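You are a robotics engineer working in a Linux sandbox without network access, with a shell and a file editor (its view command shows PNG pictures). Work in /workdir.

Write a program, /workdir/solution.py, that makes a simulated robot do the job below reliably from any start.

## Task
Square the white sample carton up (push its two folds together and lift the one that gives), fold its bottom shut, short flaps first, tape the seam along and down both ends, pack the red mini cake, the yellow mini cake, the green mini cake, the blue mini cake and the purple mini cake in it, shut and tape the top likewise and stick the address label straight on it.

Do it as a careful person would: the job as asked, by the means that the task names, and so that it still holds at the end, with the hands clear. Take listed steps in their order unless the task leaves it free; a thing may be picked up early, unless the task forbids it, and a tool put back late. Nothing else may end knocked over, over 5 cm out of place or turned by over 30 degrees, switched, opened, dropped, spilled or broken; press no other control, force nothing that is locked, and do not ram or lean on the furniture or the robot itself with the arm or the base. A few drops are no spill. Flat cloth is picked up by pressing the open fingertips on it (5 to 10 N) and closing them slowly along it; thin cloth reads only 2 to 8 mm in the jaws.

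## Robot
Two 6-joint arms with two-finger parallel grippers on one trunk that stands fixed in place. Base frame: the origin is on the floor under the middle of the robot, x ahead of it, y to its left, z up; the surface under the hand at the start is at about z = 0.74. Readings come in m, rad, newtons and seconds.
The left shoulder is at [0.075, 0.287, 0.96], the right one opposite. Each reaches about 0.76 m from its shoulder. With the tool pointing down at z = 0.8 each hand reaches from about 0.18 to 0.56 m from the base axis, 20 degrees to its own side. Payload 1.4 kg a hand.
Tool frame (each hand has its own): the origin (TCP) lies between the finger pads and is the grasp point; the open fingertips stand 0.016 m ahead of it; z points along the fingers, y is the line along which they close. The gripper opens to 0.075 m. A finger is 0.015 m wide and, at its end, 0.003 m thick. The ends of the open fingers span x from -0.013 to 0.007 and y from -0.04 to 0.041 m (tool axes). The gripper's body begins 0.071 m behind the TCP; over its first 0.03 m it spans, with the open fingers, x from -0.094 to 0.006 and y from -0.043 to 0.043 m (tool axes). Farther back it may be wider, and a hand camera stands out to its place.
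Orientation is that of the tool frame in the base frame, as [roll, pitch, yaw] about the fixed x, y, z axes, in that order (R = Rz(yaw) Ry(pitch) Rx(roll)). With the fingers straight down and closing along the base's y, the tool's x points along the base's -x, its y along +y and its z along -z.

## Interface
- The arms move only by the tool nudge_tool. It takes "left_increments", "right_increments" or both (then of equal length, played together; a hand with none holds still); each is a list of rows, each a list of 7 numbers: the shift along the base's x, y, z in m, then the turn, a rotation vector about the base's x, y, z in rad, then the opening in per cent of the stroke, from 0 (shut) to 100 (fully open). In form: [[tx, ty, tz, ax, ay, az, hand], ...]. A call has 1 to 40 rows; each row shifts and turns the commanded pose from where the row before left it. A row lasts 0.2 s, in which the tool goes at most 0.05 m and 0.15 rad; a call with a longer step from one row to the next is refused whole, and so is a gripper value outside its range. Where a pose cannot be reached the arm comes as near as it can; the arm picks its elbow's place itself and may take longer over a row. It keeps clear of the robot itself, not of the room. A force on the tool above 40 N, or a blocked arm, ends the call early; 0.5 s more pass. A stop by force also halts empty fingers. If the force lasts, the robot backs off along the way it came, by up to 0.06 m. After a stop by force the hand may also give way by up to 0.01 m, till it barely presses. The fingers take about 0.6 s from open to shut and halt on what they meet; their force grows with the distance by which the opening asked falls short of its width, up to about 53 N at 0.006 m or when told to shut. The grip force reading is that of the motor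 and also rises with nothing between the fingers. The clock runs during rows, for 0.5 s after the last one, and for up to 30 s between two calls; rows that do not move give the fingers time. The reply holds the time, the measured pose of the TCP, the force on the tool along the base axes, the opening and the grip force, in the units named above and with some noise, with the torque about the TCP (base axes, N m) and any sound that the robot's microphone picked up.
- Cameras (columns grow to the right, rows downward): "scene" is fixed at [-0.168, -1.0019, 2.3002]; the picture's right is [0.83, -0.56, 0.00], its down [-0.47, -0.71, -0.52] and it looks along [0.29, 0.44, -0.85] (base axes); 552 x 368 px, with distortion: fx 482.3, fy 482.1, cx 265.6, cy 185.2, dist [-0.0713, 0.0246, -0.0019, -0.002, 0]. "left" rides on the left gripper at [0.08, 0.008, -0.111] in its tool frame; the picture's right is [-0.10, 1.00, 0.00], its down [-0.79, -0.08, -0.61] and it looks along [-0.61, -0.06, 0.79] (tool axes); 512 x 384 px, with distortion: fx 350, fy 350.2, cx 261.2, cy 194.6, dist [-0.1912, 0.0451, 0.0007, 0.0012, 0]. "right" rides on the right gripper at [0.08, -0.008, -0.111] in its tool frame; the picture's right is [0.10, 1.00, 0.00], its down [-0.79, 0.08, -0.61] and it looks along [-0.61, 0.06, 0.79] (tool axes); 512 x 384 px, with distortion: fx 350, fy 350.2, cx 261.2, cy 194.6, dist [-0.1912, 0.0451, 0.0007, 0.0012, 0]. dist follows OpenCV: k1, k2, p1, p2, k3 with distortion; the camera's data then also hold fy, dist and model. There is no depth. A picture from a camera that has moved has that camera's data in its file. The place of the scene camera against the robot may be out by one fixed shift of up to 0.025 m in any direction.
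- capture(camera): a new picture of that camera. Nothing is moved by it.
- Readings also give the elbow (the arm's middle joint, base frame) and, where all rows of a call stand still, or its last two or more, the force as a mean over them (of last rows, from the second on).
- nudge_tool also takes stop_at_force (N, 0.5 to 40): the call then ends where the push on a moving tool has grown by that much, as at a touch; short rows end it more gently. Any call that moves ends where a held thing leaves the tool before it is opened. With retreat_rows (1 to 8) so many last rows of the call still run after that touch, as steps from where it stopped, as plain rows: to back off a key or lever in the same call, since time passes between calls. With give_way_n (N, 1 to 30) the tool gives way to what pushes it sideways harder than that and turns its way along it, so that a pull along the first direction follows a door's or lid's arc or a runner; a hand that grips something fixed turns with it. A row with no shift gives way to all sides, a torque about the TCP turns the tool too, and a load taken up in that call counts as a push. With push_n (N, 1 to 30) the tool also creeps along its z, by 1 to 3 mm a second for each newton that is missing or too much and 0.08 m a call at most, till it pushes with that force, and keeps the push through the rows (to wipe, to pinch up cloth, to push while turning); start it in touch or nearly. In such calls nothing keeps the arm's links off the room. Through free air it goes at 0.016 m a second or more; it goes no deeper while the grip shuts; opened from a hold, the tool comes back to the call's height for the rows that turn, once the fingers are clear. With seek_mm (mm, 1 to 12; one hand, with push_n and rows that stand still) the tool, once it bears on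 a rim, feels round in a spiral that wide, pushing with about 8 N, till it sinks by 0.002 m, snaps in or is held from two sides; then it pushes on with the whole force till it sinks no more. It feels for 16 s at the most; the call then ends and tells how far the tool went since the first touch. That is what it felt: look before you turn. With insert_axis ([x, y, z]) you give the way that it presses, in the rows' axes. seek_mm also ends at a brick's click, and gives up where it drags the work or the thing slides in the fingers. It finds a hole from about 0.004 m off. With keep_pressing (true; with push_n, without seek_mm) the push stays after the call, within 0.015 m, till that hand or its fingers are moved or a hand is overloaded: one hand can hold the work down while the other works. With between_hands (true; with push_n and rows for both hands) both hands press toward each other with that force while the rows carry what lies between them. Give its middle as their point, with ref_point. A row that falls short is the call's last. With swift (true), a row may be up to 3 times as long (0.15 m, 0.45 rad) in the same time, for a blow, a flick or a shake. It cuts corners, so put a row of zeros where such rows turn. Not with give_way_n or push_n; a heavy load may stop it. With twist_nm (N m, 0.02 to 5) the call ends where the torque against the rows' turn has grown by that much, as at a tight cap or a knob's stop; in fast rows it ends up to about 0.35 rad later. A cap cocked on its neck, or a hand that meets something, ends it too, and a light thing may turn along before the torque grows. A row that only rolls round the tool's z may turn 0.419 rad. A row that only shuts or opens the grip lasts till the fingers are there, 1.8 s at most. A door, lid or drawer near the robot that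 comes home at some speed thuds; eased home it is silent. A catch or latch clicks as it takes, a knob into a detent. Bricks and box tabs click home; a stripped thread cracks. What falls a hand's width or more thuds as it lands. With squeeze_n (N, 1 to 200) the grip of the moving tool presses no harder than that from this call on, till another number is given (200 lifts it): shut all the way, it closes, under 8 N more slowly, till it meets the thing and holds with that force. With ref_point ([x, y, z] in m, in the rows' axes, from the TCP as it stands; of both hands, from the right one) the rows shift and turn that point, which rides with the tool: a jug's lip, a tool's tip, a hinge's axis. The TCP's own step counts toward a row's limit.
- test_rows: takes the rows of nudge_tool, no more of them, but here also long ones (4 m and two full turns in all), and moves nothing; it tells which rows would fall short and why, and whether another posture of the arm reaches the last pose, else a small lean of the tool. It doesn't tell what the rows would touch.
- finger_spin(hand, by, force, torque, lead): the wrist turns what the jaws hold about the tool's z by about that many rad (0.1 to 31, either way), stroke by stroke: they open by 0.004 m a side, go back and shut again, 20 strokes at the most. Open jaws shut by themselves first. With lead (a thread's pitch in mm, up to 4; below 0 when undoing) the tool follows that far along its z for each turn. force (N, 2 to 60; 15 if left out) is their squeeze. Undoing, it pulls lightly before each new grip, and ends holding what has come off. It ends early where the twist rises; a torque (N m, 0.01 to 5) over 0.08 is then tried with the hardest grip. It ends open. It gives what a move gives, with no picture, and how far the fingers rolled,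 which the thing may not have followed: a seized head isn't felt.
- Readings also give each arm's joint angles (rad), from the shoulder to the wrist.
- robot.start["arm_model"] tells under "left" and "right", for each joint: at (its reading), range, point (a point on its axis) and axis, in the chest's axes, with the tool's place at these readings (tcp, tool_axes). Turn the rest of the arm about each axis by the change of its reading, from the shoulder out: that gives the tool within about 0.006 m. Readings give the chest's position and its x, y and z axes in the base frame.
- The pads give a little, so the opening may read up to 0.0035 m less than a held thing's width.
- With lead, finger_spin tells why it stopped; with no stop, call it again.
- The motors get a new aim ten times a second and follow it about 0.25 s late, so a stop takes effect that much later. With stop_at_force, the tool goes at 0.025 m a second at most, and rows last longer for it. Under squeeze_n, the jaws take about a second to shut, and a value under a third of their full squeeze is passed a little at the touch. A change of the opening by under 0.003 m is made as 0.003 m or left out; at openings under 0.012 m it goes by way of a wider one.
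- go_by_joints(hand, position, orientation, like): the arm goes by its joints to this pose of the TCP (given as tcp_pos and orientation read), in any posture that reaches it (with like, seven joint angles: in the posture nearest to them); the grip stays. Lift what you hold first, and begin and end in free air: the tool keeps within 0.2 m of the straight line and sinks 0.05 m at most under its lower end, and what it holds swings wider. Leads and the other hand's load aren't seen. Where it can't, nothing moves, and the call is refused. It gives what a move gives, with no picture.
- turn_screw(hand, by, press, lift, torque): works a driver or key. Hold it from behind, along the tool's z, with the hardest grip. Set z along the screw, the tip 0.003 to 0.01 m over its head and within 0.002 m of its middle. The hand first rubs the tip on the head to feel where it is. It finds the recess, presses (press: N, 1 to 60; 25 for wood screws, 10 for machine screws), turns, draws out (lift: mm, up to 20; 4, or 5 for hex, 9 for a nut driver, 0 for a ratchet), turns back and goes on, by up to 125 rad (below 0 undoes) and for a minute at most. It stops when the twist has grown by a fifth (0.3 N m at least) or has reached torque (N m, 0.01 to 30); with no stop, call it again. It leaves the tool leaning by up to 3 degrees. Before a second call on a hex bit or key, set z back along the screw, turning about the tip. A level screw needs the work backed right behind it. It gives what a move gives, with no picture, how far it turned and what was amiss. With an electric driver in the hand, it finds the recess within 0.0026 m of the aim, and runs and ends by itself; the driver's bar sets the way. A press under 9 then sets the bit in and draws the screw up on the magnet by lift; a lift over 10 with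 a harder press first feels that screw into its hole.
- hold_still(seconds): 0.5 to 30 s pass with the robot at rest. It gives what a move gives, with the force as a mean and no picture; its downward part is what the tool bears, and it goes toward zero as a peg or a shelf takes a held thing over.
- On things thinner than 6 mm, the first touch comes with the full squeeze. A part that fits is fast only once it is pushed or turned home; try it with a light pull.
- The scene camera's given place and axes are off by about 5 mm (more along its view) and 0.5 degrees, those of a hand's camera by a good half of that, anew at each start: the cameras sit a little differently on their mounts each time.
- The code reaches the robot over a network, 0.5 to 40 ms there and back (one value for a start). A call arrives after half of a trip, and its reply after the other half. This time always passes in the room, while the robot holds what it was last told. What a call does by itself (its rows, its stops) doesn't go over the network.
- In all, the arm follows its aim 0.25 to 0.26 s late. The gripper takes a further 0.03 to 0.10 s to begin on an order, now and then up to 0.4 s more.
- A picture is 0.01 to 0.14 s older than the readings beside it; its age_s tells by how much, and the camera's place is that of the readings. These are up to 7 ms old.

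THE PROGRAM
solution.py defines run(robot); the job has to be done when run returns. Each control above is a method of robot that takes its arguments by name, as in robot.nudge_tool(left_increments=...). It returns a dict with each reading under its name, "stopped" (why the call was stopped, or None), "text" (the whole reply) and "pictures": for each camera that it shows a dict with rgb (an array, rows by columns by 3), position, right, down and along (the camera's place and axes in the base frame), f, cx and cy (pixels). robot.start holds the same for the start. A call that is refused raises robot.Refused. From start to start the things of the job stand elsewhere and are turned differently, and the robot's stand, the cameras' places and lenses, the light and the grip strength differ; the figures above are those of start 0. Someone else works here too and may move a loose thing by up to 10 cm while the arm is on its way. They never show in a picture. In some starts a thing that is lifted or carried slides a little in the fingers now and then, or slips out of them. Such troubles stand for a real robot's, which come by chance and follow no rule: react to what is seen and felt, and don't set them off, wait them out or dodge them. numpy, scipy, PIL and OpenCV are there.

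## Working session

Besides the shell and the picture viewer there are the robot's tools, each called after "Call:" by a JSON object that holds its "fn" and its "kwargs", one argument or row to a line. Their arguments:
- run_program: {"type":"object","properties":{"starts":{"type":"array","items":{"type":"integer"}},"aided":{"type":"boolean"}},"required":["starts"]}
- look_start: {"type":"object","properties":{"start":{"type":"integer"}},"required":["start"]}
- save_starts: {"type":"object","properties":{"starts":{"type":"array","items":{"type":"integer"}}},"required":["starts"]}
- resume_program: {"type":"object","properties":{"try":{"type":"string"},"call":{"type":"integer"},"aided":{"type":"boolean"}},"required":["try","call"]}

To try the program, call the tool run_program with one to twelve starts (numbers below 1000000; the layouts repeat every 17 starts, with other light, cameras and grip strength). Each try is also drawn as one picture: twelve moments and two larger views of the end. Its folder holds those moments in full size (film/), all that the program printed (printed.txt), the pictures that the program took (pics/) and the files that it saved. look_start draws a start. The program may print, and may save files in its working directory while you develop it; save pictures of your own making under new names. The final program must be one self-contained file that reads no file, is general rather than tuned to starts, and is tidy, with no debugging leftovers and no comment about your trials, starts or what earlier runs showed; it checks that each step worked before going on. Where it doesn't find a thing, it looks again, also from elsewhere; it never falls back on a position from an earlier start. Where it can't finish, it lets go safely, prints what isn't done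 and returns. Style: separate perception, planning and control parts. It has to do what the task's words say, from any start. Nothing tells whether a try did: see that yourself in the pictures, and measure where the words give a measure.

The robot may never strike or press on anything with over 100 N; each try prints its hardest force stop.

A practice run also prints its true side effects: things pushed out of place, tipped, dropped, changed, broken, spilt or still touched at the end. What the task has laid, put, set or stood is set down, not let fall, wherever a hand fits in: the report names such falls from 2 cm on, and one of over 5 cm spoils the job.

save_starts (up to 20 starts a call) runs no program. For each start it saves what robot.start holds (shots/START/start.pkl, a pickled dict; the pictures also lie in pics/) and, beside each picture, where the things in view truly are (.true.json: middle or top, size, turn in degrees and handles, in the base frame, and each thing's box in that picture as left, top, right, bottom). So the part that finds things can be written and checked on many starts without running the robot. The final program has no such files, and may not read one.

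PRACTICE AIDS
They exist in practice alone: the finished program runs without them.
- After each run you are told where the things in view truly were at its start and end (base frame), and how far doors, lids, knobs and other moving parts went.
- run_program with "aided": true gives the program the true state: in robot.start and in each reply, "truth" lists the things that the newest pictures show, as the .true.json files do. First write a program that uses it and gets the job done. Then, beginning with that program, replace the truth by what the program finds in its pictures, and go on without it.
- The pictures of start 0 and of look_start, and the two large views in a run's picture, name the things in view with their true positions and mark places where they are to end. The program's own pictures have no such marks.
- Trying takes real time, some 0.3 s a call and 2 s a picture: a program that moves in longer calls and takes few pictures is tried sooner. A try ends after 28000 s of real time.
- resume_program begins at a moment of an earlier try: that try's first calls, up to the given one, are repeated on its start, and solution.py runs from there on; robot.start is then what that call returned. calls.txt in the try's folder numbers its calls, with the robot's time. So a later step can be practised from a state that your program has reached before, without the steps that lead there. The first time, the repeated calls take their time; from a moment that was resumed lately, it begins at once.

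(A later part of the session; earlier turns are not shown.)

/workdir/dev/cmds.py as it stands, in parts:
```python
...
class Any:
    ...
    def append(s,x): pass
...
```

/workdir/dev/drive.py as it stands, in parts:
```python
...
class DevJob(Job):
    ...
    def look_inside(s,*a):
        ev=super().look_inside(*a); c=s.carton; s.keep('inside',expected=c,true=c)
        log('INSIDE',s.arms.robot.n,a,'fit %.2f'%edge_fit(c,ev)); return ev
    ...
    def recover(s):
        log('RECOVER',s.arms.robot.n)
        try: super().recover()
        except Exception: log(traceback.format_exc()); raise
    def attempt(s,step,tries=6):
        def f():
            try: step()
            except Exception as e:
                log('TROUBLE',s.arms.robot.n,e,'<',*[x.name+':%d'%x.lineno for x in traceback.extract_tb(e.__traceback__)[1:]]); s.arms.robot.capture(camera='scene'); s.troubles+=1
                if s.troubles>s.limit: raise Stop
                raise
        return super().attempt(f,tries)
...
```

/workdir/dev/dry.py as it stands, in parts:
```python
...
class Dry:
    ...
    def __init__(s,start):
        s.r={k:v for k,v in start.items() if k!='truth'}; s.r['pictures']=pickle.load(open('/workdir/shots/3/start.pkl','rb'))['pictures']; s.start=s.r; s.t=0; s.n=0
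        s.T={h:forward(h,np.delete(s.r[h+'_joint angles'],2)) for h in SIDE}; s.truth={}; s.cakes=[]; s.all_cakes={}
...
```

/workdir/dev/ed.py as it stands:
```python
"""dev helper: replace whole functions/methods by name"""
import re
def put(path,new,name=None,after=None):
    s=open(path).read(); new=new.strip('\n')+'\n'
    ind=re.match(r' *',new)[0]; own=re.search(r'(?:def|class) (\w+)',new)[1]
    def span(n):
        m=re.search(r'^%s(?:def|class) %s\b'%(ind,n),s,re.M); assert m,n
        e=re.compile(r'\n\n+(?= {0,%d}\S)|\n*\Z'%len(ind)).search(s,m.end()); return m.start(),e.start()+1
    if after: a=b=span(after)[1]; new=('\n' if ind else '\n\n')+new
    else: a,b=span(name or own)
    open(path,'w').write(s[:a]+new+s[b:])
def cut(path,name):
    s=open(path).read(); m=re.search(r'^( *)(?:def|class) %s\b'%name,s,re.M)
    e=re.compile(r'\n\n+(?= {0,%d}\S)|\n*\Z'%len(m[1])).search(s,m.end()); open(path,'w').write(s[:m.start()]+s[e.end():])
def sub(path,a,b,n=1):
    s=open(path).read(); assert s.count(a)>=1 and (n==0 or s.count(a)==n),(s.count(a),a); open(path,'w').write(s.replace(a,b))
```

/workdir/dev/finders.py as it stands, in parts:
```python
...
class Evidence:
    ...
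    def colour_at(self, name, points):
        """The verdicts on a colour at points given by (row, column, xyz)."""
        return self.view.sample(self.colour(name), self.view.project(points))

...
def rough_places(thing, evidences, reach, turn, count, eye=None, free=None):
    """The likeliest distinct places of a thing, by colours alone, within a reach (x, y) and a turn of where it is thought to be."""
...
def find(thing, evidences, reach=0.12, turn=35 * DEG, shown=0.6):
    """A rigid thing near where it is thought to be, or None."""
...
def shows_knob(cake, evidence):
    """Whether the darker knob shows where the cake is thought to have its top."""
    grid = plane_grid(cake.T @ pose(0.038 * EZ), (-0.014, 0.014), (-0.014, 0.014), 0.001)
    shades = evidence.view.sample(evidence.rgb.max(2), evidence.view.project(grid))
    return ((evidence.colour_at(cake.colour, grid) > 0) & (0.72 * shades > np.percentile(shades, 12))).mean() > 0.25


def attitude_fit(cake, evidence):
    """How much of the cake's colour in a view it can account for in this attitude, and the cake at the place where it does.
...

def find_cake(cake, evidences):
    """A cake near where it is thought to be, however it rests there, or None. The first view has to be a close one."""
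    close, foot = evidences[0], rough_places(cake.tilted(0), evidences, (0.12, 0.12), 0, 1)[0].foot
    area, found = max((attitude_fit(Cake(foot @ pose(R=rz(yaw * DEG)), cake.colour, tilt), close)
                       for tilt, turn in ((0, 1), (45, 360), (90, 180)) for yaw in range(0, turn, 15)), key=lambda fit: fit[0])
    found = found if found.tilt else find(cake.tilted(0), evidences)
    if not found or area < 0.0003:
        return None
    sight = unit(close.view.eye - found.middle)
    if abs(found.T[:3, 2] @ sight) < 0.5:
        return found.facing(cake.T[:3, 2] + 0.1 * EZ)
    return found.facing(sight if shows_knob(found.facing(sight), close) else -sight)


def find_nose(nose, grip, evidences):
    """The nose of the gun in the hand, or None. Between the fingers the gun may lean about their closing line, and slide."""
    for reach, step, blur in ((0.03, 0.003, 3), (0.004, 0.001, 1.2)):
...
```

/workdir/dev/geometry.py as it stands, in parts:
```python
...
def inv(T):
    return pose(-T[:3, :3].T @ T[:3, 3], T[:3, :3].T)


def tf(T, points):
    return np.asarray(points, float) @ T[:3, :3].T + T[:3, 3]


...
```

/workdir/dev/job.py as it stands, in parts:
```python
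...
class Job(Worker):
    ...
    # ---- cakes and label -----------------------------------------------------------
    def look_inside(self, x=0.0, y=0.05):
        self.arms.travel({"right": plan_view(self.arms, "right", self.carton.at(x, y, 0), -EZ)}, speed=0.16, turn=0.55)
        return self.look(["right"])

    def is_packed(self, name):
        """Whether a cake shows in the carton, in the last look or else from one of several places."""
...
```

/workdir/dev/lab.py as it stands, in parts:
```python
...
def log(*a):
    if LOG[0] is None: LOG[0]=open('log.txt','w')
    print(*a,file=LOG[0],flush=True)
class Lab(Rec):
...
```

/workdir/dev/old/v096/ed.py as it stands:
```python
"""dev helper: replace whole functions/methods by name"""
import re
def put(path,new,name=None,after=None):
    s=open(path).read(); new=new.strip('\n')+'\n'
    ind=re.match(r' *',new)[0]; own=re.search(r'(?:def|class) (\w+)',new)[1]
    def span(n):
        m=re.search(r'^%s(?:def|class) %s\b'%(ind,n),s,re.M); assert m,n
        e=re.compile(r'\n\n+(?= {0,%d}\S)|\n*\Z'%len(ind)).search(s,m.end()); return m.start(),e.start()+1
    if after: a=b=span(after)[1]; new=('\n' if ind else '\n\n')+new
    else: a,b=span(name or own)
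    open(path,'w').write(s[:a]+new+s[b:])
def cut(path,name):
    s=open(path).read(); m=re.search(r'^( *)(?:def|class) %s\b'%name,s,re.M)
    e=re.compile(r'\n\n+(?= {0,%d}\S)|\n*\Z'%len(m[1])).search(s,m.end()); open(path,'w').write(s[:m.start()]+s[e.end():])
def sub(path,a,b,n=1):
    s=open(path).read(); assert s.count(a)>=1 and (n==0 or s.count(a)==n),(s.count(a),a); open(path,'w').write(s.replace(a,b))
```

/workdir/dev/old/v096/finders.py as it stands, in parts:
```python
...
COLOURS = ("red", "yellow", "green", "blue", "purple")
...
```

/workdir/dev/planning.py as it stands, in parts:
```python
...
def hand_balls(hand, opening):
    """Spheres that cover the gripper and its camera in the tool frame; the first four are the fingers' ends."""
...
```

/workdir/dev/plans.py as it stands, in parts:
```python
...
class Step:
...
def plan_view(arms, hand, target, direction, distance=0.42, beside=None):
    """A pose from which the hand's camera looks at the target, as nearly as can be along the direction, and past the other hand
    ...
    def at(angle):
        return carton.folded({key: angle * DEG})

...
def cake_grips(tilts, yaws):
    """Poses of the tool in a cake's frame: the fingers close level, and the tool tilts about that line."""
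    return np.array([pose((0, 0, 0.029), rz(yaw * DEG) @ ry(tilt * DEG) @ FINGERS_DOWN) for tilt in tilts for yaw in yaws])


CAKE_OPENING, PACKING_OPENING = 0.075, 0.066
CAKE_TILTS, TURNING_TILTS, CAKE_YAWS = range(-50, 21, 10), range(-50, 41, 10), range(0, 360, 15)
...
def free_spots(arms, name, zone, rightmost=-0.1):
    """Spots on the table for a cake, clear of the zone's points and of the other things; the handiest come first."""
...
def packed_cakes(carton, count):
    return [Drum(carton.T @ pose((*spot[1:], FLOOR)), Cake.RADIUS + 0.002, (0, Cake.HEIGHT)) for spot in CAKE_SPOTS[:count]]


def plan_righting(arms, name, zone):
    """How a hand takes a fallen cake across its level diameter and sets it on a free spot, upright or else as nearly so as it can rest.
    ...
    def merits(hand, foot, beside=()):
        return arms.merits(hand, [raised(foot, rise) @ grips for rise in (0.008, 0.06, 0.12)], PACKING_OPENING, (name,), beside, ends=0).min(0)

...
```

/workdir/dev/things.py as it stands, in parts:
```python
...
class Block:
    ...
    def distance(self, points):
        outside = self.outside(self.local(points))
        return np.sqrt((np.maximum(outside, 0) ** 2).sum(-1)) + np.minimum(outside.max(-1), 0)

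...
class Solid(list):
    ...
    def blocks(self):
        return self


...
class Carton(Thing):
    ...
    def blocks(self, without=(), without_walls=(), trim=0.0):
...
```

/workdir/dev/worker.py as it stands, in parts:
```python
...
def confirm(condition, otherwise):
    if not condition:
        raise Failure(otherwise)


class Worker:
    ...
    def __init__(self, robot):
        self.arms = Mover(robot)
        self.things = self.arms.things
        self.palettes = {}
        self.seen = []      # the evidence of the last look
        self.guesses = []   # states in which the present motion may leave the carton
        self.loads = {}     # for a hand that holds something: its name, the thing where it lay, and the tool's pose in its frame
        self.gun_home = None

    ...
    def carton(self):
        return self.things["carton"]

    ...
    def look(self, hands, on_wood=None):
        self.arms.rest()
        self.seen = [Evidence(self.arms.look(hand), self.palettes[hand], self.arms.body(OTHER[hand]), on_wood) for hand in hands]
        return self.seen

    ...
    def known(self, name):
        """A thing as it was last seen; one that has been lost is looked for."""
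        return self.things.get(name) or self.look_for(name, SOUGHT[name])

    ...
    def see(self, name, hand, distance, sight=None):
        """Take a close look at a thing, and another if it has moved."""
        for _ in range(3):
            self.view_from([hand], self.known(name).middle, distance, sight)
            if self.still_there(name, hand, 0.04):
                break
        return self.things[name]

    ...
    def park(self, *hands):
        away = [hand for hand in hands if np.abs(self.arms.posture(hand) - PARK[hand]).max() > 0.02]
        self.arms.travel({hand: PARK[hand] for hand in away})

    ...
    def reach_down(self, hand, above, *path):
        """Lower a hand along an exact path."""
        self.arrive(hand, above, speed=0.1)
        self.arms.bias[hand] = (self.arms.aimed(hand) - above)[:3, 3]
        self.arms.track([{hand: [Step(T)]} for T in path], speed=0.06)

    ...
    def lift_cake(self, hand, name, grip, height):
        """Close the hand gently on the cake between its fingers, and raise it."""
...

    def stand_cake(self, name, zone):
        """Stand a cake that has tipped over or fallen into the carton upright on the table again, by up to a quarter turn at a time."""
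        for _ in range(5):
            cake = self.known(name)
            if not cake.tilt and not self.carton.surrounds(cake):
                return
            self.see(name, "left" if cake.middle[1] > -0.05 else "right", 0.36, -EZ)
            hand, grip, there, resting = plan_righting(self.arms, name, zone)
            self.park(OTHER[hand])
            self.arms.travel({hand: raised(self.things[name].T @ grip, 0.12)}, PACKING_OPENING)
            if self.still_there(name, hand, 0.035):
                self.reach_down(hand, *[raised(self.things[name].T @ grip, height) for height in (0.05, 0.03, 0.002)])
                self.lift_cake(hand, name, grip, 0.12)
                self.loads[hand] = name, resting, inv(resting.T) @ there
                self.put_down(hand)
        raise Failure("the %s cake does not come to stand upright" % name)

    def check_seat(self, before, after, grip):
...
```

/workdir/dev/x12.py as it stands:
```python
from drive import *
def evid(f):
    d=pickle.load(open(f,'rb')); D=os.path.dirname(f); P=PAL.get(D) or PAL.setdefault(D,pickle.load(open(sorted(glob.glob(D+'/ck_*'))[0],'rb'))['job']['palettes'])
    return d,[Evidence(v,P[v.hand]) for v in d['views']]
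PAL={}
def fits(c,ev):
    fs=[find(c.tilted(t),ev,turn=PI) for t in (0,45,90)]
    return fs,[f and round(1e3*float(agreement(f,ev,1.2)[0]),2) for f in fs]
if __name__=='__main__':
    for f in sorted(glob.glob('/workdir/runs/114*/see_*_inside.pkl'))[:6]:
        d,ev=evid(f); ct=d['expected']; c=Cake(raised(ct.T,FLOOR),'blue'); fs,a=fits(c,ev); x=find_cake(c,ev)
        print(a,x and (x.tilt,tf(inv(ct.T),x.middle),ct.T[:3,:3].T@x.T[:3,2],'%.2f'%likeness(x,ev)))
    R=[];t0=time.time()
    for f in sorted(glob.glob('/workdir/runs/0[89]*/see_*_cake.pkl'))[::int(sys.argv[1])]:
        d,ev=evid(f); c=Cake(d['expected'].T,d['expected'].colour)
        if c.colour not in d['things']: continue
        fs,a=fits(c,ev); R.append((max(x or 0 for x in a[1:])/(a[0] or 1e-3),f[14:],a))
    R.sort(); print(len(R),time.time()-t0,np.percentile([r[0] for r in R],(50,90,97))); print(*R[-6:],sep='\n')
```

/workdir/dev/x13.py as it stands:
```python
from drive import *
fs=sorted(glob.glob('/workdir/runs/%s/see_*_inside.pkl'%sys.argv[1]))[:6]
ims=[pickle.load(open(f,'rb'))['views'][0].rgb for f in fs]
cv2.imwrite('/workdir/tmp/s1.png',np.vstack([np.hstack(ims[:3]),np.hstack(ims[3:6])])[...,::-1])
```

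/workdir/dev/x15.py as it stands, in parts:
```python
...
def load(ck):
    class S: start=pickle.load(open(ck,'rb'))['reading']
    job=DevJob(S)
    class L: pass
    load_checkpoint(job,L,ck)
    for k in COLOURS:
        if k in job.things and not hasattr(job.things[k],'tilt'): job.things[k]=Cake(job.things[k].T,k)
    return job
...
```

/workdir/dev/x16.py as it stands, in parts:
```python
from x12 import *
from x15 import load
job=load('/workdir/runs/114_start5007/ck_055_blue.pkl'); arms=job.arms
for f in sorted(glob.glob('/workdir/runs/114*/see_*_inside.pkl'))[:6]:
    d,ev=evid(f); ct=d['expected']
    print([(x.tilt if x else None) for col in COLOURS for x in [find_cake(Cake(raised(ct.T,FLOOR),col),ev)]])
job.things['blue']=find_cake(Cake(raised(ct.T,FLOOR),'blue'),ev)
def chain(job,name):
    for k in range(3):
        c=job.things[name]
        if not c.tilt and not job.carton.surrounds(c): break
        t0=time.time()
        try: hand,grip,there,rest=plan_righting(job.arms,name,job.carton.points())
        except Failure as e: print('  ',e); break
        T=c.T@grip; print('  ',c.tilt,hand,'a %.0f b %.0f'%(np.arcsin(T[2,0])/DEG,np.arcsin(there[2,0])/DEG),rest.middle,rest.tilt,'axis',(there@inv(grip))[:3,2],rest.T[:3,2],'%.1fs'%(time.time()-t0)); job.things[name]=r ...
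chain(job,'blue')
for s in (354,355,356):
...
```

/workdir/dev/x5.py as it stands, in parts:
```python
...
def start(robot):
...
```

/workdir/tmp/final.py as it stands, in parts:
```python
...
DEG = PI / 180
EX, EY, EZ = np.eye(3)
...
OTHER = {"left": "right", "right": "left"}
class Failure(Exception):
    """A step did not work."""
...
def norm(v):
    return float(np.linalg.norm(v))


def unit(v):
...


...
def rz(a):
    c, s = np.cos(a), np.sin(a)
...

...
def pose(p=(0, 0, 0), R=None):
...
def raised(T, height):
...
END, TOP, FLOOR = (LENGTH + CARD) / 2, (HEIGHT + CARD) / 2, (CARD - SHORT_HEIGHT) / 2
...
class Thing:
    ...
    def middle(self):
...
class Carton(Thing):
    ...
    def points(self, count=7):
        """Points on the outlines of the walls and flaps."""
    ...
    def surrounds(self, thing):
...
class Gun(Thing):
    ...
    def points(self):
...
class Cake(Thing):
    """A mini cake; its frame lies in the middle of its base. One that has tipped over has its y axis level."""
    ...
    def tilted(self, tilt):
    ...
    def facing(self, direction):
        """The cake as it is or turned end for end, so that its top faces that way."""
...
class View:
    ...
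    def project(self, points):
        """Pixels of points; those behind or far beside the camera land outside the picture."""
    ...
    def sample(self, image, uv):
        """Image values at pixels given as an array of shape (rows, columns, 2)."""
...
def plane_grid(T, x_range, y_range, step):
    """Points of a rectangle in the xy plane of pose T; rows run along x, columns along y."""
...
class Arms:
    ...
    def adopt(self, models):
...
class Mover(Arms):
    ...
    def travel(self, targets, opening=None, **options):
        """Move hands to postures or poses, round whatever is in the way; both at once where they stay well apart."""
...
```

```bash
cd /workdir/dev; cat > x18.py <<'EOF'
from x12 import *
from x15 import load
job=load('/workdir/runs/114_start5007/ck_055_blue.pkl'); arms=job.arms; ct=job.carton
d,ev=evid('/workdir/runs/114_start5007/see_093_inside.pkl')
cake=job.things['blue']=find_cake(Cake(raised(ct.T,FLOOR),'blue'),ev)
grips=cake_grips(TURNING_TILTS,(0,180)); np.set_printoptions(precision=2)
for hand in SIDE:
    for rise in (.008,.06,.12):
        P=raised(cake.foot,rise)@grips
        print(hand,rise,'all',arms.merits(hand,P,.066,('blue',),packed_cakes(ct,3),ends=0).reshape(-1,2).T.clip(-1).ravel())
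    print('free',arms.merits(hand,raised(cake.foot,.008)@grips,.066,('blue','carton'),ends=0).reshape(-1,2).T.clip(-1).ravel())
sp=free_spots(arms,'blue',ct.points(),-.6)[::2]; g=cake_grips(TURNING_TILTS,CAKE_YAWS); print(len(sp))
for hand in SIDE: print(hand,np.max([arms.merits(hand,[raised(T,r)@g for r in (.008,.06,.12)],.066,('blue',),ends=0).min(0).reshape(10,-1).max(1) for T in sp],0))
EOF
./py x18.py; cat /tmp/a0.txt /tmp/a1.txt
```

```text
left 0.008 all [-1.   -1.   -1.   -1.   -0.91 -0.81 -0.73 -0.67 -0.63 -0.61 -0.6  -0.65 -0.72 -0.81 -0.92 -1.   -1.   -1.   -1.   -1.  ]
left 0.06 all [-1.   -1.   -1.   -1.   -0.99 -0.88 -0.79 -0.72 -0.67 -0.63 -0.64 -0.71 -0.79 -0.89 -1.   -1.   -1.   -1.   -1.   -1.  ]
left 0.12 all [-1.   -1.   -1.   -1.   -1.   -1.   -0.92 -0.83 -0.76 -0.7  -0.75 -0.83 -0.93 -1.   -1.   -1.   -1.   -1.   -1.   -1.  ]
free [-1.   -1.   -1.   -1.   -0.91 -0.81 -0.73 -0.67 -0.63 -0.61 -0.6  -0.65 -0.72 -0.81 -0.92 -1.   -1.   -1.   -1.   -1.  ]
right 0.008 all [-0.35 -0.28 -0.17 -0.08 -0.09 -0.07 -0.1  -0.27 -0.26 -0.13 -0.73 -0.65 -0.57 -0.49 -0.42 -0.35 -0.3  -0.26 -0.23 -0.23]
right 0.06 all [-0.19 -0.1  -0.05  0.01  0.09  0.12  0.18  0.03 -0.31 -0.24 -0.73 -0.65 -0.56 -0.49 -0.42 -0.35 -0.3  -0.25 -0.23 -0.22]
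right 0.12 all [ 0.13  0.22  0.31  0.39  0.38  0.36  0.23  0.03 -0.18 -0.42 -0.73 -0.65 -0.56 -0.48 -0.41 -0.35 -0.29 -0.25 -0.23 -0.22]
free [ 0.33  0.32  0.3   0.29  0.29  0.28  0.28  0.28  0.14 -0.13 -0.73 -0.65 -0.57 -0.49 -0.42 -0.35 -0.3  -0.26 -0.23 -0.23]
80
left [0.26 0.25 0.23 0.22 0.22 0.21 0.21 0.21 0.21 0.22]
right [0.26 0.25 0.23 0.22 0.22 0.21 0.21 0.21 0.21 0.22]cat: /tmp/a1.txt: No such file or directory
```

```bash
cd /workdir/dev; sed -n 186,203p things.py; grep -n "class Room" -A26 planning.py; cat >> x18.py <<'EOF'
B=hand_balls('right',.066)
for t in (-30,-20,-10,0,10,20):
    T=raised(cake.foot,.008)@cake_grips([t],[0])[0]; P=tf(T,B[:,:3]); D=np.array([b.distance(P)-B[:,3] for b in ct.blocks()])
    print(t,[(k,B[D[k].argmin()].round(3).tolist(),round(D[k].min()*1000)) for k in range(len(D)) if D[k].min()<.004])
print([tf(inv(ct.T),b.T[:3,3]).round(2).tolist() for b in ct.blocks()])
EOF
./py x18.py | tail -7;  cat /tmp/a0.txt /tmp/a1.txt
```

```text
    def flap(self, key, angle=None):
        """The crease's frame, turned inward with its flap."""
        return self.hinge(*key) @ pose(R=ry(-(self.flaps[key] if angle is None else angle)))

    def blocks(self, without=(), without_walls=(), trim=0.0):
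        blocks = []
        for key in self.flaps:
            half, height = (WIDTH, LENGTH)[key[1]] / 2 - trim, (SHORT_HEIGHT, HEIGHT)[key[1]]
            if key[0] == 1 and key not in without_walls:
                blocks.append(Block(self.hinge(*key), (-CARD / 2, CARD / 2), (-half, half), (-height, 0), "white"))
            if key not in without:
                blocks.append(Block(self.flap(key), (-CARD / 2, CARD / 2), (2 * trim - half, half - 2 * trim), (trim, FLAP), "white"))
        return blocks

    def solids(self):
        tape = [Film(self.T, (-END, END), (-0.012, 0.012), (TOP, TOP + 0.002), "tape")] if self.shut else []
        return self.blocks(trim=0.002) + tape

50:class Room:
51-    """Judges the postures of one arm among the obstacles and beside the other arm."""
52-
53-    def __init__(self, model, in_hand, blocks, other=None):
54-        self.model, self.in_hand, self.blocks, self.other = model, in_hand, blocks, other
55-
56-    def clearance(self, postures):
57-        centres, radii = own = arm_balls(self.model, postures, self.in_hand)
58-        column = np.tile(arm_base(self.model.hand) - vec(0, 0.07)[:, None] * EZ, (len(centres), 1, 1))
59-        root = np.concatenate([centres[:, -3:], column], 1), vec(0.06, 0.06, 0.06, 0.074, 0.055)
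60-        count = len(self.in_hand)
61-        gap = np.min([gaps(*own, self.blocks), gaps_between((centres[:, :count], radii[:count]), root), wrist_reach(postures) - 0.08], 0)
62-        near = gaps(*own, TRUNK) < 0.06
63-        if near.any():  # the robot guards its trunk by the arm as it reads it
64-            as_read = arm_balls(ArmModel(self.model.hand), np.atleast_2d(postures)[near], self.in_hand)
65-            gap[near] = np.minimum(gap[near], gaps(*as_read, TRUNK) - 0.008)
66-        return gap if self.other is None else np.minimum(gap, gaps_between(own, self.other))
67-
68-    def route(self, start, goal, shunned):
69-        """Postures that lead from start to goal, if possible well wide of the robot itself and of the shunned blocks; or None."""
70-        def own(postures):
71-            return arm_balls(self.model, postures, self.in_hand)
72-
73-        def to_other(postures):
74-            return gaps_between(own(postures), self.other)
75-
76-        if to_other(goal)[0] < -0.008:
-30 [(8, [-0.008, 0.04, -0.052, 0.015], -12), (9, [-0.012, 0.027, -0.088, 0.02], -17)]
-20 [(8, [-0.008, 0.04, -0.052, 0.015], -3), (9, [0.02, -0.002, -0.113, 0.008], -8)]
-10 [(9, [0.04, -0.004, -0.114, 0.008], -9)]
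0 [(9, [0.06, -0.006, -0.114, 0.008], -7)]
10 [(9, [0.08, -0.008, -0.115, 0.018], -10)]
20 []
[[0.08, 0.0, -0.05], [-0.08, 0.0, -0.05], [-0.0, -0.04, -0.05], [0.0, 0.04, -0.05], [0.12, 0.0, 0.0], [0.12, -0.0, 0.09], [-0.12, 0.0, 0.0], [-0.12, 0.0, 0.09], [0.0, -0.09, -0.0], [-0.0, -0.1, 0.09], [0.0, 0.09, 0.0], [0.0, 0.11, 0.09]]cat: /tmp/a1.txt: No such file or directory
```

```bash
cd /workdir/dev; ./py -c "
from ed import *
sub('plans.py','''    cake, carton, grips = arms.things[name], arms.things[\"carton\"], cake_grips(TURNING_TILTS, CAKE_YAWS)
''','''    cake, carton, grips = arms.things[name], arms.things[\"carton\"], cake_grips(TURNING_TILTS, CAKE_YAWS)
    inside = carton.surrounds(cake)
''')
sub('plans.py','180 + carton.surrounds(cake))','180 + inside)')
sub('plans.py','''    beside = packed_cakes(carton, COLOURS.index(name) * carton.surrounds(cake))
    taking, choices = {hand: merits(hand, cake.foot, beside) for hand in SIDE}, []''','''    beside, flap_give = (packed_cakes(carton, COLOURS.index(name)), 0.06) if inside else ((), 0)
    taking, choices = {hand: merits(hand, cake.foot, beside) + flap_give for hand in SIDE}, []''')
"
./py x16.py | sed -n 7,9p
cat > fall.py <<'EOF'
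from drive import *
class FallJob(DevJob):
    def still_there(s,name,hand,*a):
        try: return super().still_there(name,hand,*a)
        finally:
            x=s.things.get(name)
            if name in COLOURS and x:
                t=min(s.arms.robot.cakes,key=lambda t:norm(t['centre']-x.middle)); log('  TILT',x.tilt,'true',t.get('tilt'),'at',x.middle,'err',1000*(x.middle-t['centre']))
    def put_down(s,hand,T=None):
        c=s.loads[hand][1]; log('PUT',s.arms.robot.n,hand,c.middle,getattr(c,'tilt',0)); super().put_down(hand,T)
def cakes(job):
    job.look_inside()
    log('CAKES',[(tf(inv(job.carton.T),t['centre']).round(3).tolist(),t.get('tilt')) for t in job.arms.robot.cakes],job.flaws)
def borrow(robot,ck):
    robot.start.setdefault('arm_model',pickle.load(open('/workdir/shots/3/start.pkl','rb'))['arm_model'])
    lab=Lab(robot); lab.n=100; job=FallJob(lab); d=pickle.load(open(ck,'rb'))
    job.arms.adopt(d['arms']['model']); job.palettes=d['job']['palettes']
    job.things.update({k:Cake(t.T,k) if k in COLOURS else t for k,t in d['arms']['things'].items()})
    return job
def run(robot):
    job=borrow(robot,'/workdir/runs/114_start5007/ck_055_blue.pkl'); job.stage=7; job.packed=set(COLOURS[:3]); job.limit=3
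    job.recover()
    try: print(job.attempt(functools.partial(job.pack,'blue')),job.flaws); cakes(job)
    except Stop: pass
EOF
cat /tmp/a0.txt /tmp/a1.txt
```

```text
   -135.0 right a 0 b 40 [ 0.42  -0.45   0.767] -90.0 axis [ 0.704  0.704 -0.087] [0.707 0.707 0.   ] 2.6s
   -90.0 right a 10 b 10 [ 0.42  -0.45   0.767] -90.0 axis [-0.966 -0.259  0.   ] [-0.966 -0.259  0.   ] 2.6s
   -90.0 right a -50 b 40 [ 0.42  -0.425  0.76 ] 0.0 axis [0. 0. 1.] [0. 0. 1.] 2.6s
cat: /tmp/a1.txt: No such file or directory
```

Call:
{"fn": "resume_program", "kwargs": {
  "try": "111_start5007",
  "call": 455,
  "aided": true
}}

```text
start 5007: the program ran to its end; ended at 1021 s after 126 calls; force stops 0; side effects: so navy was dropped, not set down; mini cake was let fall 12 cm into its place; picture: runs/115_start5007/film.png
truly, at the start (base frame, m): white sample carton middle [0.408, -0.235, 0.742], turned -82.0 degrees; mini cake middle [0.455, 0.237, 0.76], turned 4.0 degrees; white sample carton inside top [0.364, -0.242, 0.828], turned -82.0 degrees; mini cake middle [0.386, 0.041, 0.76], turned -41.0 degrees; mini cake middle [0.357, -0.054, 0.76], turned -102.0 degrees; mini cake middle [0.361, 0.155, 0.76], turned -80.0 degrees; mini cake middle [0.557, -0.014, 0.76], turned 79.0 degrees; address label middle [0.567, 0.132, 0.815], turned -62.0 degrees; white sample carton left bottom flap middle [0.315, -0.213, 0.749], turned to 0.0 degrees (shut 90.0, open 0.0); white sample carton left wall middle [0.404, -0.201, 0.749], turned to 2.0 degrees (shut 90.0, open 0.0); white sample carton front bottom flap middle [0.315, -0.248, 0.742], turned to 0.0 degrees (shut 90.0, open 0.0); white sample carton left top flap middle [0.493, -0.188,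 0.749], turned to 0.0 degrees (shut 90.0, open 0.0); white sample carton front top flap middle [0.501, -0.222, 0.742], turned to 0.0 degrees (shut 90.0, open 0.0); white sample carton back bottom flap middle [0.339, -0.417, 0.752], turned to 0.0 degrees (shut 90.0, open 0.0); white sample carton back wall middle [0.432, -0.404, 0.752], turned to 178.0 degrees (shut 90.0, open 0.0); white sample carton right bottom flap middle [0.348, -0.451, 0.745], turned to -0.0 degrees (shut 90.0, open 0.0)
truly, at the end (base frame, m): white sample carton middle [0.519, -0.164, 0.792], turned -58.0 degrees; mini cake middle [0.442, -0.12, 0.767], turned 14.0 degrees; white sample carton inside top [0.446, -0.21, 0.748], turned -58.0 degrees; mini cake middle [0.369, -0.164, 0.767], turned 155.0 degrees; mini cake middle [0.472, -0.179, 0.765], turned -146.0 degrees; mini cake middle [0.395, -0.235, 0.772], turned -178.0 degrees; mini cake middle [0.557, -0.014, 0.76], turned 79.0 degrees; address label middle [0.567, 0.132, 0.815], turned -62.0 degrees; white sample carton back top flap middle [0.355, -0.268, 0.881], turned to -28.2 degrees (shut 90.0, open 0.0); white sample carton left top flap middle [0.38, -0.107, 0.882], turned to -0.4 degrees (shut 90.0, open 0.0); white sample carton back wall middle [0.372, -0.257, 0.792], turned to 90.0 degrees (shut 90.0, open 0.0); white sample carton right top flap middle [0.511, -0.313, 0.882], turned to -0.0 degrees (shut 90.0, open 0.0); white sample carton front top flap middle [0.536, -0.153, 0.881], turned to -27.9 degrees (shut 90.0, open 0.0); white sample carton left wall middle [0.38, -0.108, 0.792], turned to 90.0 degrees (shut 90.0, open 0.0); white sample carton back bottom flap middle [0.409, -0.234, 0.742], turned to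 90.2 degrees (shut 90.0, open 0.0); white sample carton left bottom flap middle [0.403, -0.144, 0.746], turned to 89.9 degrees (shut 90.0, open 0.0)
truly, parts that move: white sample carton left bottom flap turns from 90 (shut) to 0 (open) degrees: 0 at the start, 0 to 89.9 on the way, 89.9 at the end; white sample carton left wall turns from 90 (shut) to 0 (open) degrees: 2 at the start, 2 to 90 on the way, 90 at the end; white sample carton front bottom flap turns from 90 (shut) to 0 (open) degrees: 0 at the start, 0 to 90.2 on the way, 90.2 at the end; white sample carton left top flap turns from 90 (shut) to 0 (open) degrees: 0 at the start, -0.4 to 0 on the way, -0.4 at the end; white sample carton front top flap turns from 90 (shut) to 0 (open) degrees: 0 at the start, -27.9 to 0 on the way, -27.9 at the end; white sample carton back bottom flap turns from 90 (shut) to 0 (open) degrees: 0 at the start, 0 to 90.2 on the way, 90.2 at the end; white sample carton back wall turns from 90 (shut) to 0 (open) degrees: 178 at the start, 90 to 178 on the way, 90 at the end; white sample carton right bottom flap turns from 90 (shut) to 0 (open) degrees: -0 at the start, -0 to 89.9 on the way, 89.9 at the end
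Trouble: the blue cake is gone from its place.
Trouble: the blue cake is gone from its place.
Trouble: the blue cake is gone from its place.
```

```bash
cd /workdir/dev; grep -v "^TEXT" ../runs/115_start5007/log.txt | cut -c1-200 | head -32; cat /tmp/a0.txt /tmp/a1.txt; sed -i 's/see_\*_inside.pkl/see_*_cake.pkl/' x13.py; ./py x13.py 115_start5007
```

```text
RECOVER 100
HEARD 101 thud
SEE 113 recover at [ 0.444 -0.211  0.792] yaw -56.7 z[0. 0. 1.] shear 0.0 LRNF 2 2 -27 -29 / 90 90 90 90 off 1 0 0.0 like 0.87 ERR -1 -0 0.9 z0 sh0.0 fl 2 2 1 -1
INSIDE 116 (-0.028, -0.04) fit 0.34
THING 119 blue off -52 -25 98.9 like 0.65 ERR -3 -1 45.7
  TILT 45 true 142 at [ 0.392 -0.236  0.774] err [-3.  -1.2  2.5]
THING 122 blue off 12 20 14.2 like 0.76 ERR 9 19 49.2
  TILT 90 true 142 at [ 0.404 -0.216  0.774] err [ 9.4 18.8  2.5]
THING 125 blue off 2 -3 -0.0 like 0.70 ERR 11 16 -98.7
  TILT -90.0 true 142 at [ 0.406 -0.219  0.774] err [11.  16.   2.5]
THING 129 blue off NONE like 0.61 ERR NONE
TROUBLE 129 the blue cake is gone from its place < pack:450 fetch_cake:428 stand_cake:264 still_there:4 still_there:70 still_there:109 confirm:21
RECOVER 130
SEE 145 recover at [ 0.444 -0.211  0.792] yaw -56.7 z[0. 0. 1.] shear 0.0 LRNF 2 4 -27 -29 / 90 90 90 90 off -0 0 0.0 like 0.89 ERR -1 -0 0.9 z0 sh0.0 fl 2 4 1 -1
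INSIDE 148 (-0.028, -0.04) fit 0.33
THING 151 blue off -52 -25 98.9 like 0.65 ERR -3 -1 45.7
  TILT 45 true 142 at [ 0.392 -0.236  0.774] err [-2.6 -1.2  2.5]
THING 154 blue off 12 20 14.2 like 0.75 ERR 10 19 49.2
  TILT 90 true 142 at [ 0.405 -0.216  0.774] err [ 9.8 18.8  2.5]
THING 157 blue off -0 -3 -0.0 like 0.69 ERR 9 16 -98.7
  TILT -90.0 true 142 at [ 0.404 -0.219  0.774] err [ 9.4 16.   2.5]
THING 161 blue off NONE like 0.68 ERR NONE
TROUBLE 161 the blue cake is gone from its place < pack:450 fetch_cake:428 stand_cake:264 still_there:4 still_there:70 still_there:109 confirm:21
RECOVER 162
SEE 177 recover at [ 0.444 -0.214  0.792] yaw -55.9 z[0. 0. 1.] shear 0.0 LRNF 0 4 -27 -29 / 90 90 90 90 off -0 -3 0.8 like 0.88 ERR -1 -3 1.7 z0 sh0.0 fl 0 4 1 -1
INSIDE 180 (-0.028, -0.04) fit 0.33
THING 183 blue off -52 -23 98.9 like 0.66 ERR -3 -2 46.4
  TILT 45 true 142 at [ 0.392 -0.237  0.774] err [-3.  -1.8  2.5]
THING 186 blue off 16 20 0.0 like 0.79 ERR 13 18 38.3
  TILT 90 true 142 at [ 0.408 -0.217  0.774] err [13.4 18.2  2.5]
THING 189 blue off -16 -21 -0.0 like 0.72 ERR -3 -3 46.4
  TILT 45 true 142 at [ 0.392 -0.238  0.774] err [-3.  -2.6  2.5]
282 0
282 0
```

View /workdir/tmp/s1.png

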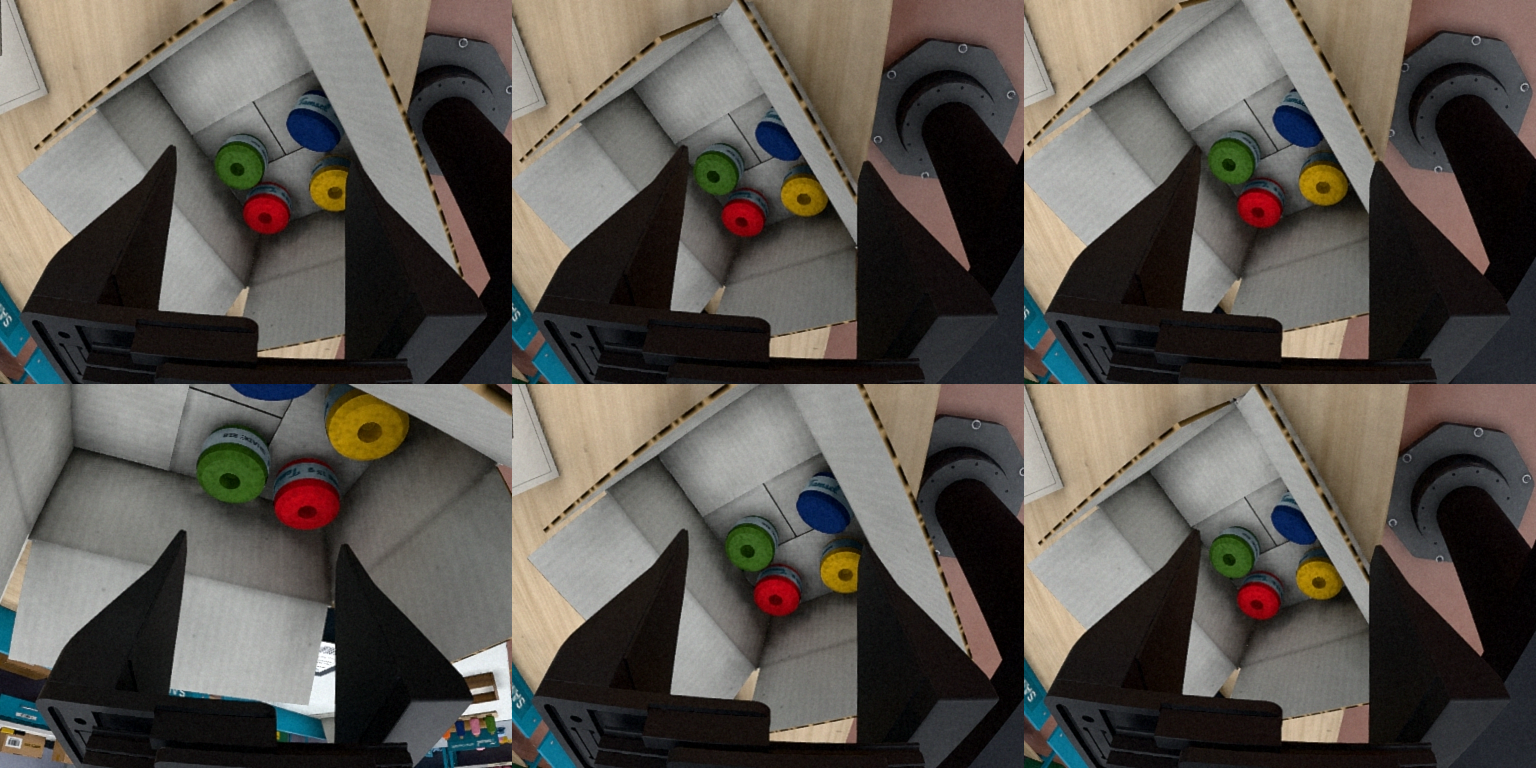

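```bash
cd /workdir/dev; cat > /tmp/e5.py <<'EOF'
from ed import *
put('finders.py','''
def find_cake(cake, evidences):
    """A cake near where it is thought to be, however it rests there, or None. The view that shows most of it has to be a close one."""
    foot = rough_places(cake.tilted(0), evidences, (0.12, 0.12), 0, 1)[0].foot
    around_it = plane_grid(raised(foot, 0.03), (-0.04, 0.04), (-0.04, 0.04), 0.003)
    clearest = max(evidences, key=lambda evidence: (evidence.colour_at(cake.colour, around_it) > 0).sum())
    area, found = max((attitude_fit(Cake(foot @ pose(R=rz(yaw * DEG)), cake.colour, tilt), clearest)
                       for tilt, turn in ((0, 1), (45, 360), (90, 180)) for yaw in range(0, turn, 15)), key=lambda fit: fit[0])
    found = found if found.tilt else find(cake.tilted(0), [clearest])
    if not found or area < 0.0003:
        return None
    sight = unit(clearest.view.eye - found.middle)
    if abs(found.T[:3, 2] @ sight) < 0.5:
        return found.facing(cake.T[:3, 2] + 0.1 * EZ)
    return found.facing(sight if shows_knob(found.facing(sight), clearest) else -sight)
''')
sub('finders.py','(0.72 * shades > np.percentile(shades, 12))).mean() > 0.25','(0.68 * shades > np.percentile(shades, 12))).mean() > 0.35')
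cut('job.py','look_inside')
put('worker.py','''
    def look_inside(self, x=0.0, y=0.05):
        self.arms.travel({"right": plan_view(self.arms, "right", self.carton.at(x, y, 0), -EZ)}, speed=0.16, turn=0.55)
        return self.look(["right"])
''',after='see')
put('worker.py','''
    def see_fallen(self, name):
        """Look at a fallen cake from above; at one in the carton, where flaps may hide it, from several places."""
        cake = self.things[name]
        if self.carton.surrounds(cake):
            found = find_cake(cake, [self.look_inside(*spot)[0] for spot in ((-0.02, -0.07), (0.05, 0), (0, 0.07))])
            confirm(found, "the %s cake cannot be made out in the carton" % name)
            self.things[name] = found
        else:
            self.see(name, "left" if cake.middle[1] > -0.05 else "right", 0.36, -EZ)
''',after='look_inside')
put('worker.py','''
    def stand_cake(self, name, zone):
        """Stand a cake that has tipped over or fallen into the carton upright on the table again, by up to a quarter turn at a time."""
        for _ in range(5):
            if not self.known(name).tilt and not self.carton.surrounds(self.things[name]):
                return
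            self.see_fallen(name)
            hand, grip, there, resting = plan_righting(self.arms, name, zone)
            entry, *path = [raised(self.things[name].T @ grip, height) for height in (0.12, 0.05, 0.03, 0.002)]
            self.park(OTHER[hand])
            self.arms.travel({hand: entry}, TURNING_OPENING)
            self.reach_down(hand, *path)
            self.lift_cake(hand, name, grip, 0.12)
            self.loads[hand] = name, resting, inv(resting.T) @ there
            self.put_down(hand)
        raise Failure("the %s cake does not come to stand upright" % name)
''')
sub('plans.py','CAKE_OPENING, PACKING_OPENING = 0.075, 0.066','CAKE_OPENING, TURNING_OPENING, PACKING_OPENING = 0.075, 0.07, 0.066')
sub('plans.py','0.12)], PACKING_OPENING','0.12)], TURNING_OPENING')
EOF
./py /tmp/e5.py; ./py build.py; grep -n "cakes and label" -A4 job.py
cat > x19.py <<'EOF'
from x12 import *
def kn(c,e):
    grid = plane_grid(c.T @ pose(0.038 * EZ), (-0.014, 0.014), (-0.014, 0.014), 0.001)
    s = e.view.sample(e.rgb.max(2), e.view.project(grid))
    return round(float(((e.colour_at(c.colour, grid) > 0) & (0.68 * s > np.percentile(s, 12))).mean()),2)
for f in sorted(glob.glob('/workdir/runs/114*/see_*_inside.pkl'))[:6]+sorted(glob.glob('/workdir/runs/115*/see_*_cake.pkl'))[:3]:
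    d,ev=evid(f); ct=d['things']['carton']
    print([((x.tilt,kn(x.facing(ev[0].view.eye-x.middle),ev[0])) if x else None) for col in COLOURS[:4] for x in [find_cake(Cake(raised(ct.T,FLOOR),col),ev)]])
R=[]
for f in sorted(glob.glob('/workdir/runs/0[89]*/see_*_cake.pkl')):
    d,ev=evid(f); c=d['things'].get(d['expected'].colour)
    if c: R.append(kn(c,ev[0]))
print(len(R),np.percentile(R,(0,1,10,50,100)))
EOF
./py x19.py
```

```text
unused: []
twice: set() lines 3154 longest 161
412:    # ---- cakes and label -----------------------------------------------------------
413-    def is_packed(self, name):
414-        """Whether a cake shows in the carton, in the last look or else from one of several places."""
415-        spots = (CAKE_SPOTS[COLOURS.index(name)][1:], (0.05, 0.05), (-0.02, -0.07))
416-        return holds(self.carton, name, self.seen) or any(holds(self.carton, name, self.look_inside(*spot)) for spot in spots)
[(0, 0.7), None, (0, 0.78), (-135.0, 0.0)]
[(0, 0.53), (0, 0.76), (0, 0.48), (45, 0.0)]
[(0, 0.68), None, (0, 0.77), (-135.0, 0.0)]
[(0, 0.68), (0, 0.71), (0, 0.79), (90, 0.49)]
[(0, 0.6), (0, 0.76), (0, 0.78), (45, 0.0)]
[(0, 0.73), None, (0, 0.77), (-135.0, 0.0)]
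[(0, 0.59), (0, 0.63), (0, 0.78), (45, 0.0)]
[(0, 0.73), (0, 0.76), (0, 0.79), (90, 0.41)]
[(0, 0.62), (0, 0.74), (0, 0.78), (90, 0.0)]
562 [0.71  0.736 0.76  0.77  0.82 ]
```

```bash
cd /workdir/dev; ./py -c "
from ed import *
sub('finders.py','@ sight) < 0.5:','@ sight) < 0.35:')
"; ./py x19.py | head -9 | cut -d'(' -f4-
```

```text
-135.0, 0.0)]
0, 0.48), (-135.0, 0.0)]
-135.0, 0.0)]
0, 0.79), (-90.0, 0.49)]
0, 0.78), (45, 0.0)]
-135.0, 0.0)]
0, 0.78), (-135.0, 0.0)]
0, 0.79), (-90.0, 0.41)]
0, 0.78), (90, 0.0)]
```

Call:
{"fn": "resume_program", "kwargs": {
  "try": "111_start5007",
  "call": 455,
  "aided": true
}}

```text
start 5007: the program ran to its end; ended at 1119 s after 180 calls; force stops 0; side effects: none; picture: runs/116_start5007/film.png
truly, at the start (base frame, m): white sample carton middle [0.408, -0.235, 0.742], turned -82.0 degrees; mini cake middle [0.455, 0.237, 0.76], turned 4.0 degrees; white sample carton inside top [0.364, -0.242, 0.828], turned -82.0 degrees; mini cake middle [0.386, 0.041, 0.76], turned -41.0 degrees; mini cake middle [0.357, -0.054, 0.76], turned -102.0 degrees; mini cake middle [0.361, 0.155, 0.76], turned -80.0 degrees; mini cake middle [0.557, -0.014, 0.76], turned 79.0 degrees; address label middle [0.567, 0.132, 0.815], turned -62.0 degrees; white sample carton left bottom flap middle [0.315, -0.213, 0.749], turned to 0.0 degrees (shut 90.0, open 0.0); white sample carton left wall middle [0.404, -0.201, 0.749], turned to 2.0 degrees (shut 90.0, open 0.0); white sample carton front bottom flap middle [0.315, -0.248, 0.742], turned to 0.0 degrees (shut 90.0, open 0.0); white sample carton left top flap middle [0.493, -0.188, 0.749], turned to 0.0 degrees (shut 90.0, open 0.0); white sample carton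 front top flap middle [0.501, -0.222, 0.742], turned to 0.0 degrees (shut 90.0, open 0.0); white sample carton back bottom flap middle [0.339, -0.417, 0.752], turned to 0.0 degrees (shut 90.0, open 0.0); white sample carton back wall middle [0.432, -0.404, 0.752], turned to 178.0 degrees (shut 90.0, open 0.0); white sample carton right bottom flap middle [0.348, -0.451, 0.745], turned to -0.0 degrees (shut 90.0, open 0.0)
truly, at the end (base frame, m): white sample carton middle [0.507, -0.165, 0.792], turned -55.0 degrees; mini cake middle [0.43, -0.124, 0.767], turned 16.0 degrees; mini cake middle [0.462, -0.182, 0.765], turned -144.0 degrees; mini cake middle [0.404, -0.492, 0.767], turned -46.0 degrees; address label middle [0.567, 0.132, 0.815], turned -62.0 degrees; white sample carton back top flap middle [0.348, -0.275, 0.881], turned to -27.3 degrees (shut 90.0, open 0.0); label feeder middle [0.59, 0.144, 0.777], turned -62.0 degrees; white sample carton right top flap middle [0.505, -0.315, 0.882], turned to -0.0 degrees (shut 90.0, open 0.0); white sample carton back wall middle [0.364, -0.264, 0.792], turned to 90.0 degrees (shut 90.0, open 0.0); white sample carton right wall middle [0.505, -0.315, 0.792], turned to 90.0 degrees (shut 90.0, open 0.0); white sample carton left top flap middle [0.366, -0.114, 0.882], turned to -0.7 degrees (shut 90.0, open 0.0); red tape gun middle [0.455, -0.661, 0.769], turned 21.0 degrees; white sample carton right bottom flap middle [0.48, -0.279, 0.746], turned to 89.9 degrees (shut 90.0, open 0.0)
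truly, parts that move: white sample carton left bottom flap turns from 90 (shut) to 0 (open) degrees: 0 at the start, 0 to 89.9 on the way, 89.9 at the end; white sample carton left wall turns from 90 (shut) to 0 (open) degrees: 2 at the start, 2 to 90 on the way, 90 at the end; white sample carton front bottom flap turns from 90 (shut) to 0 (open) degrees: 0 at the start, 0 to 90.2 on the way, 90.1 at the end; white sample carton left top flap turns from 90 (shut) to 0 (open) degrees: 0 at the start, -0.7 to 0 on the way, -0.7 at the end; white sample carton front top flap turns from 90 (shut) to 0 (open) degrees: 0 at the start, -27.9 to 0 on the way, -27.5 at the end; white sample carton back bottom flap turns from 90 (shut) to 0 (open) degrees: 0 at the start, 0 to 90.2 on the way, 90.1 at the end; white sample carton back wall turns from 90 (shut) to 0 (open) degrees: 178 at the start, 90 to 178 on the way, 90 at the end; white sample carton right bottom flap turns from 90 (shut) to 0 (open) degrees: -0 at the start, -0 to 89.9 on the way, 89.9 at the end
Trouble: an arm was stopped on its way: stopped in row 37 (right hand): the held thing left the tool; the commanded pose is now the measured one.
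Trouble: the blue cake has tipped over.
Trouble: the blue cake is gone from its place.
```

```bash
cd /workdir/dev; cat ../runs/116_start5007/log.txt | cut -c1-200 | head -70; cat > x13.py <<'EOF'
from drive import *
fs=sorted(glob.glob('/workdir/runs/%s/see_*_%s.pkl'%(sys.argv[1],sys.argv[2])))[int(sys.argv[3]):][:12]
ims=[cv2.putText(cv2.resize(pickle.load(open(f,'rb'))['views'][-1].rgb,(384,288)),f.split('see_')[1][:-4],(3,14),0,.5,(255,0,255),1) for f in fs]
ims+=[0*ims[0]]*(-len(ims)%4)
cv2.imwrite('/workdir/tmp/s1.png',np.vstack([np.hstack(ims[k:k+4]) for k in range(0,len(ims),4)])[...,::-1])
EOF
./py x13.py 116_start5007 '*e' 2
```

```text
RECOVER 100
TEXT 101 heard: thud
HEARD 101 thud
SEE 113 recover at [ 0.443 -0.211  0.792] yaw -56.7 z[0. 0. 1.] shear 0.0 LRNF 2 2 -25 -29 / 90 90 90 90 off 0 0 0.0 like 0.88 ERR -2 -0 0.9 z0 sh0.0 fl 2 2 3 -1
INSIDE 116 (-0.028, -0.04) fit 0.29
INSIDE 119 (-0.02, -0.07) fit 0.34
INSIDE 122 (0.05, 0) fit 0.29
INSIDE 125 (0, 0.07) fit 0.38
LIFT 137 right blue width 0.0555
PUT 138 right [ 0.395 -0.4    0.76 ] 0.0
TEXT 139 stopped in row 37 (right hand): the held thing left the tool; the commanded pose is now the measured one
TROUBLE 139 an arm was stopped on its way: stopped in row 37 (right hand): the held thing left the tool; the commanded pose is now the measured one < pack:446 fetch_cake:424 stand_cake:281 put_down:10
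RECOVER 140
SEE 157 recover at [ 0.432 -0.219  0.792] yaw -54.4 z[0. 0. 1.] shear 0.0 LRNF 0 4 -25 -31 / 90 90 90 90 off -11 -8 2.3 like 0.89 ERR -2 -3 1.4 z0 sh0.0 fl 1 4 3 -4
INSIDE 160 (-0.028, -0.04) fit 0.31
INSIDE 163 (0.05, 0.05) fit 0.35
INSIDE 166 (-0.02, -0.07) fit 0.32
THING 185 blue off 2 -2 -0.0 like 0.72 ERR -2 0 -0.0
  TILT -180.0 true 180 at [ 0.373 -0.39   0.76 ] err [-2.4  0.   0. ]
TROUBLE 185 the blue cake has tipped over < pack:446 fetch_cake:427 move_cake:265 pick_cake:244 confirm:21
RECOVER 186
SEE 201 recover at [ 0.433 -0.218  0.792] yaw -54.4 z[0. 0. 1.] shear 0.0 LRNF 0 4 -27 -29 / 90 90 90 90 off 1 1 -0.0 like 0.89 ERR -1 -2 1.4 z-0 sh0.0 fl 1 4 1 -2
THING 204 blue off -1 -3 0.0 like 0.92 ERR -3 -3 -0.0
  TILT -180.0 true 180 at [ 0.372 -0.393  0.76 ] err [-3.4 -3.   0. ]
LIFT 213 right blue width 0.0529
PUT 214 right [ 0.395 -0.5    0.767] -90.0
THING 224 blue off NONE like 0.09 ERR NONE
TROUBLE 224 the blue cake is gone from its place < pack:446 fetch_cake:424 stand_cake:273 see_fallen:133 see:117 still_there:4 still_there:70 still_there:109 confirm:21
RECOVER 225
SEE 239 recover at [ 0.435 -0.217  0.792] yaw -54.0 z[0. 0. 1.] shear 0.0 LRNF 0 4 -27 -27 / 90 90 90 90 off 2 1 0.4 like 0.89 ERR -0 -2 1.3 z-0 sh0.0 fl 1 4 0 0
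INSIDE 242 (-0.028, -0.04) fit 0.25
INSIDE 245 (0.05, 0.05) fit 0.32
INSIDE 248 (-0.02, -0.07) fit 0.27
THING 279 blue off NONE like 0.01 ERR NONE
TROUBLE 279 the blue cake is gone from its place < pack:446 fetch_cake:427 move_cake:265 pick_cake:243 still_there:4 still_there:70 still_there:109 confirm:21
```

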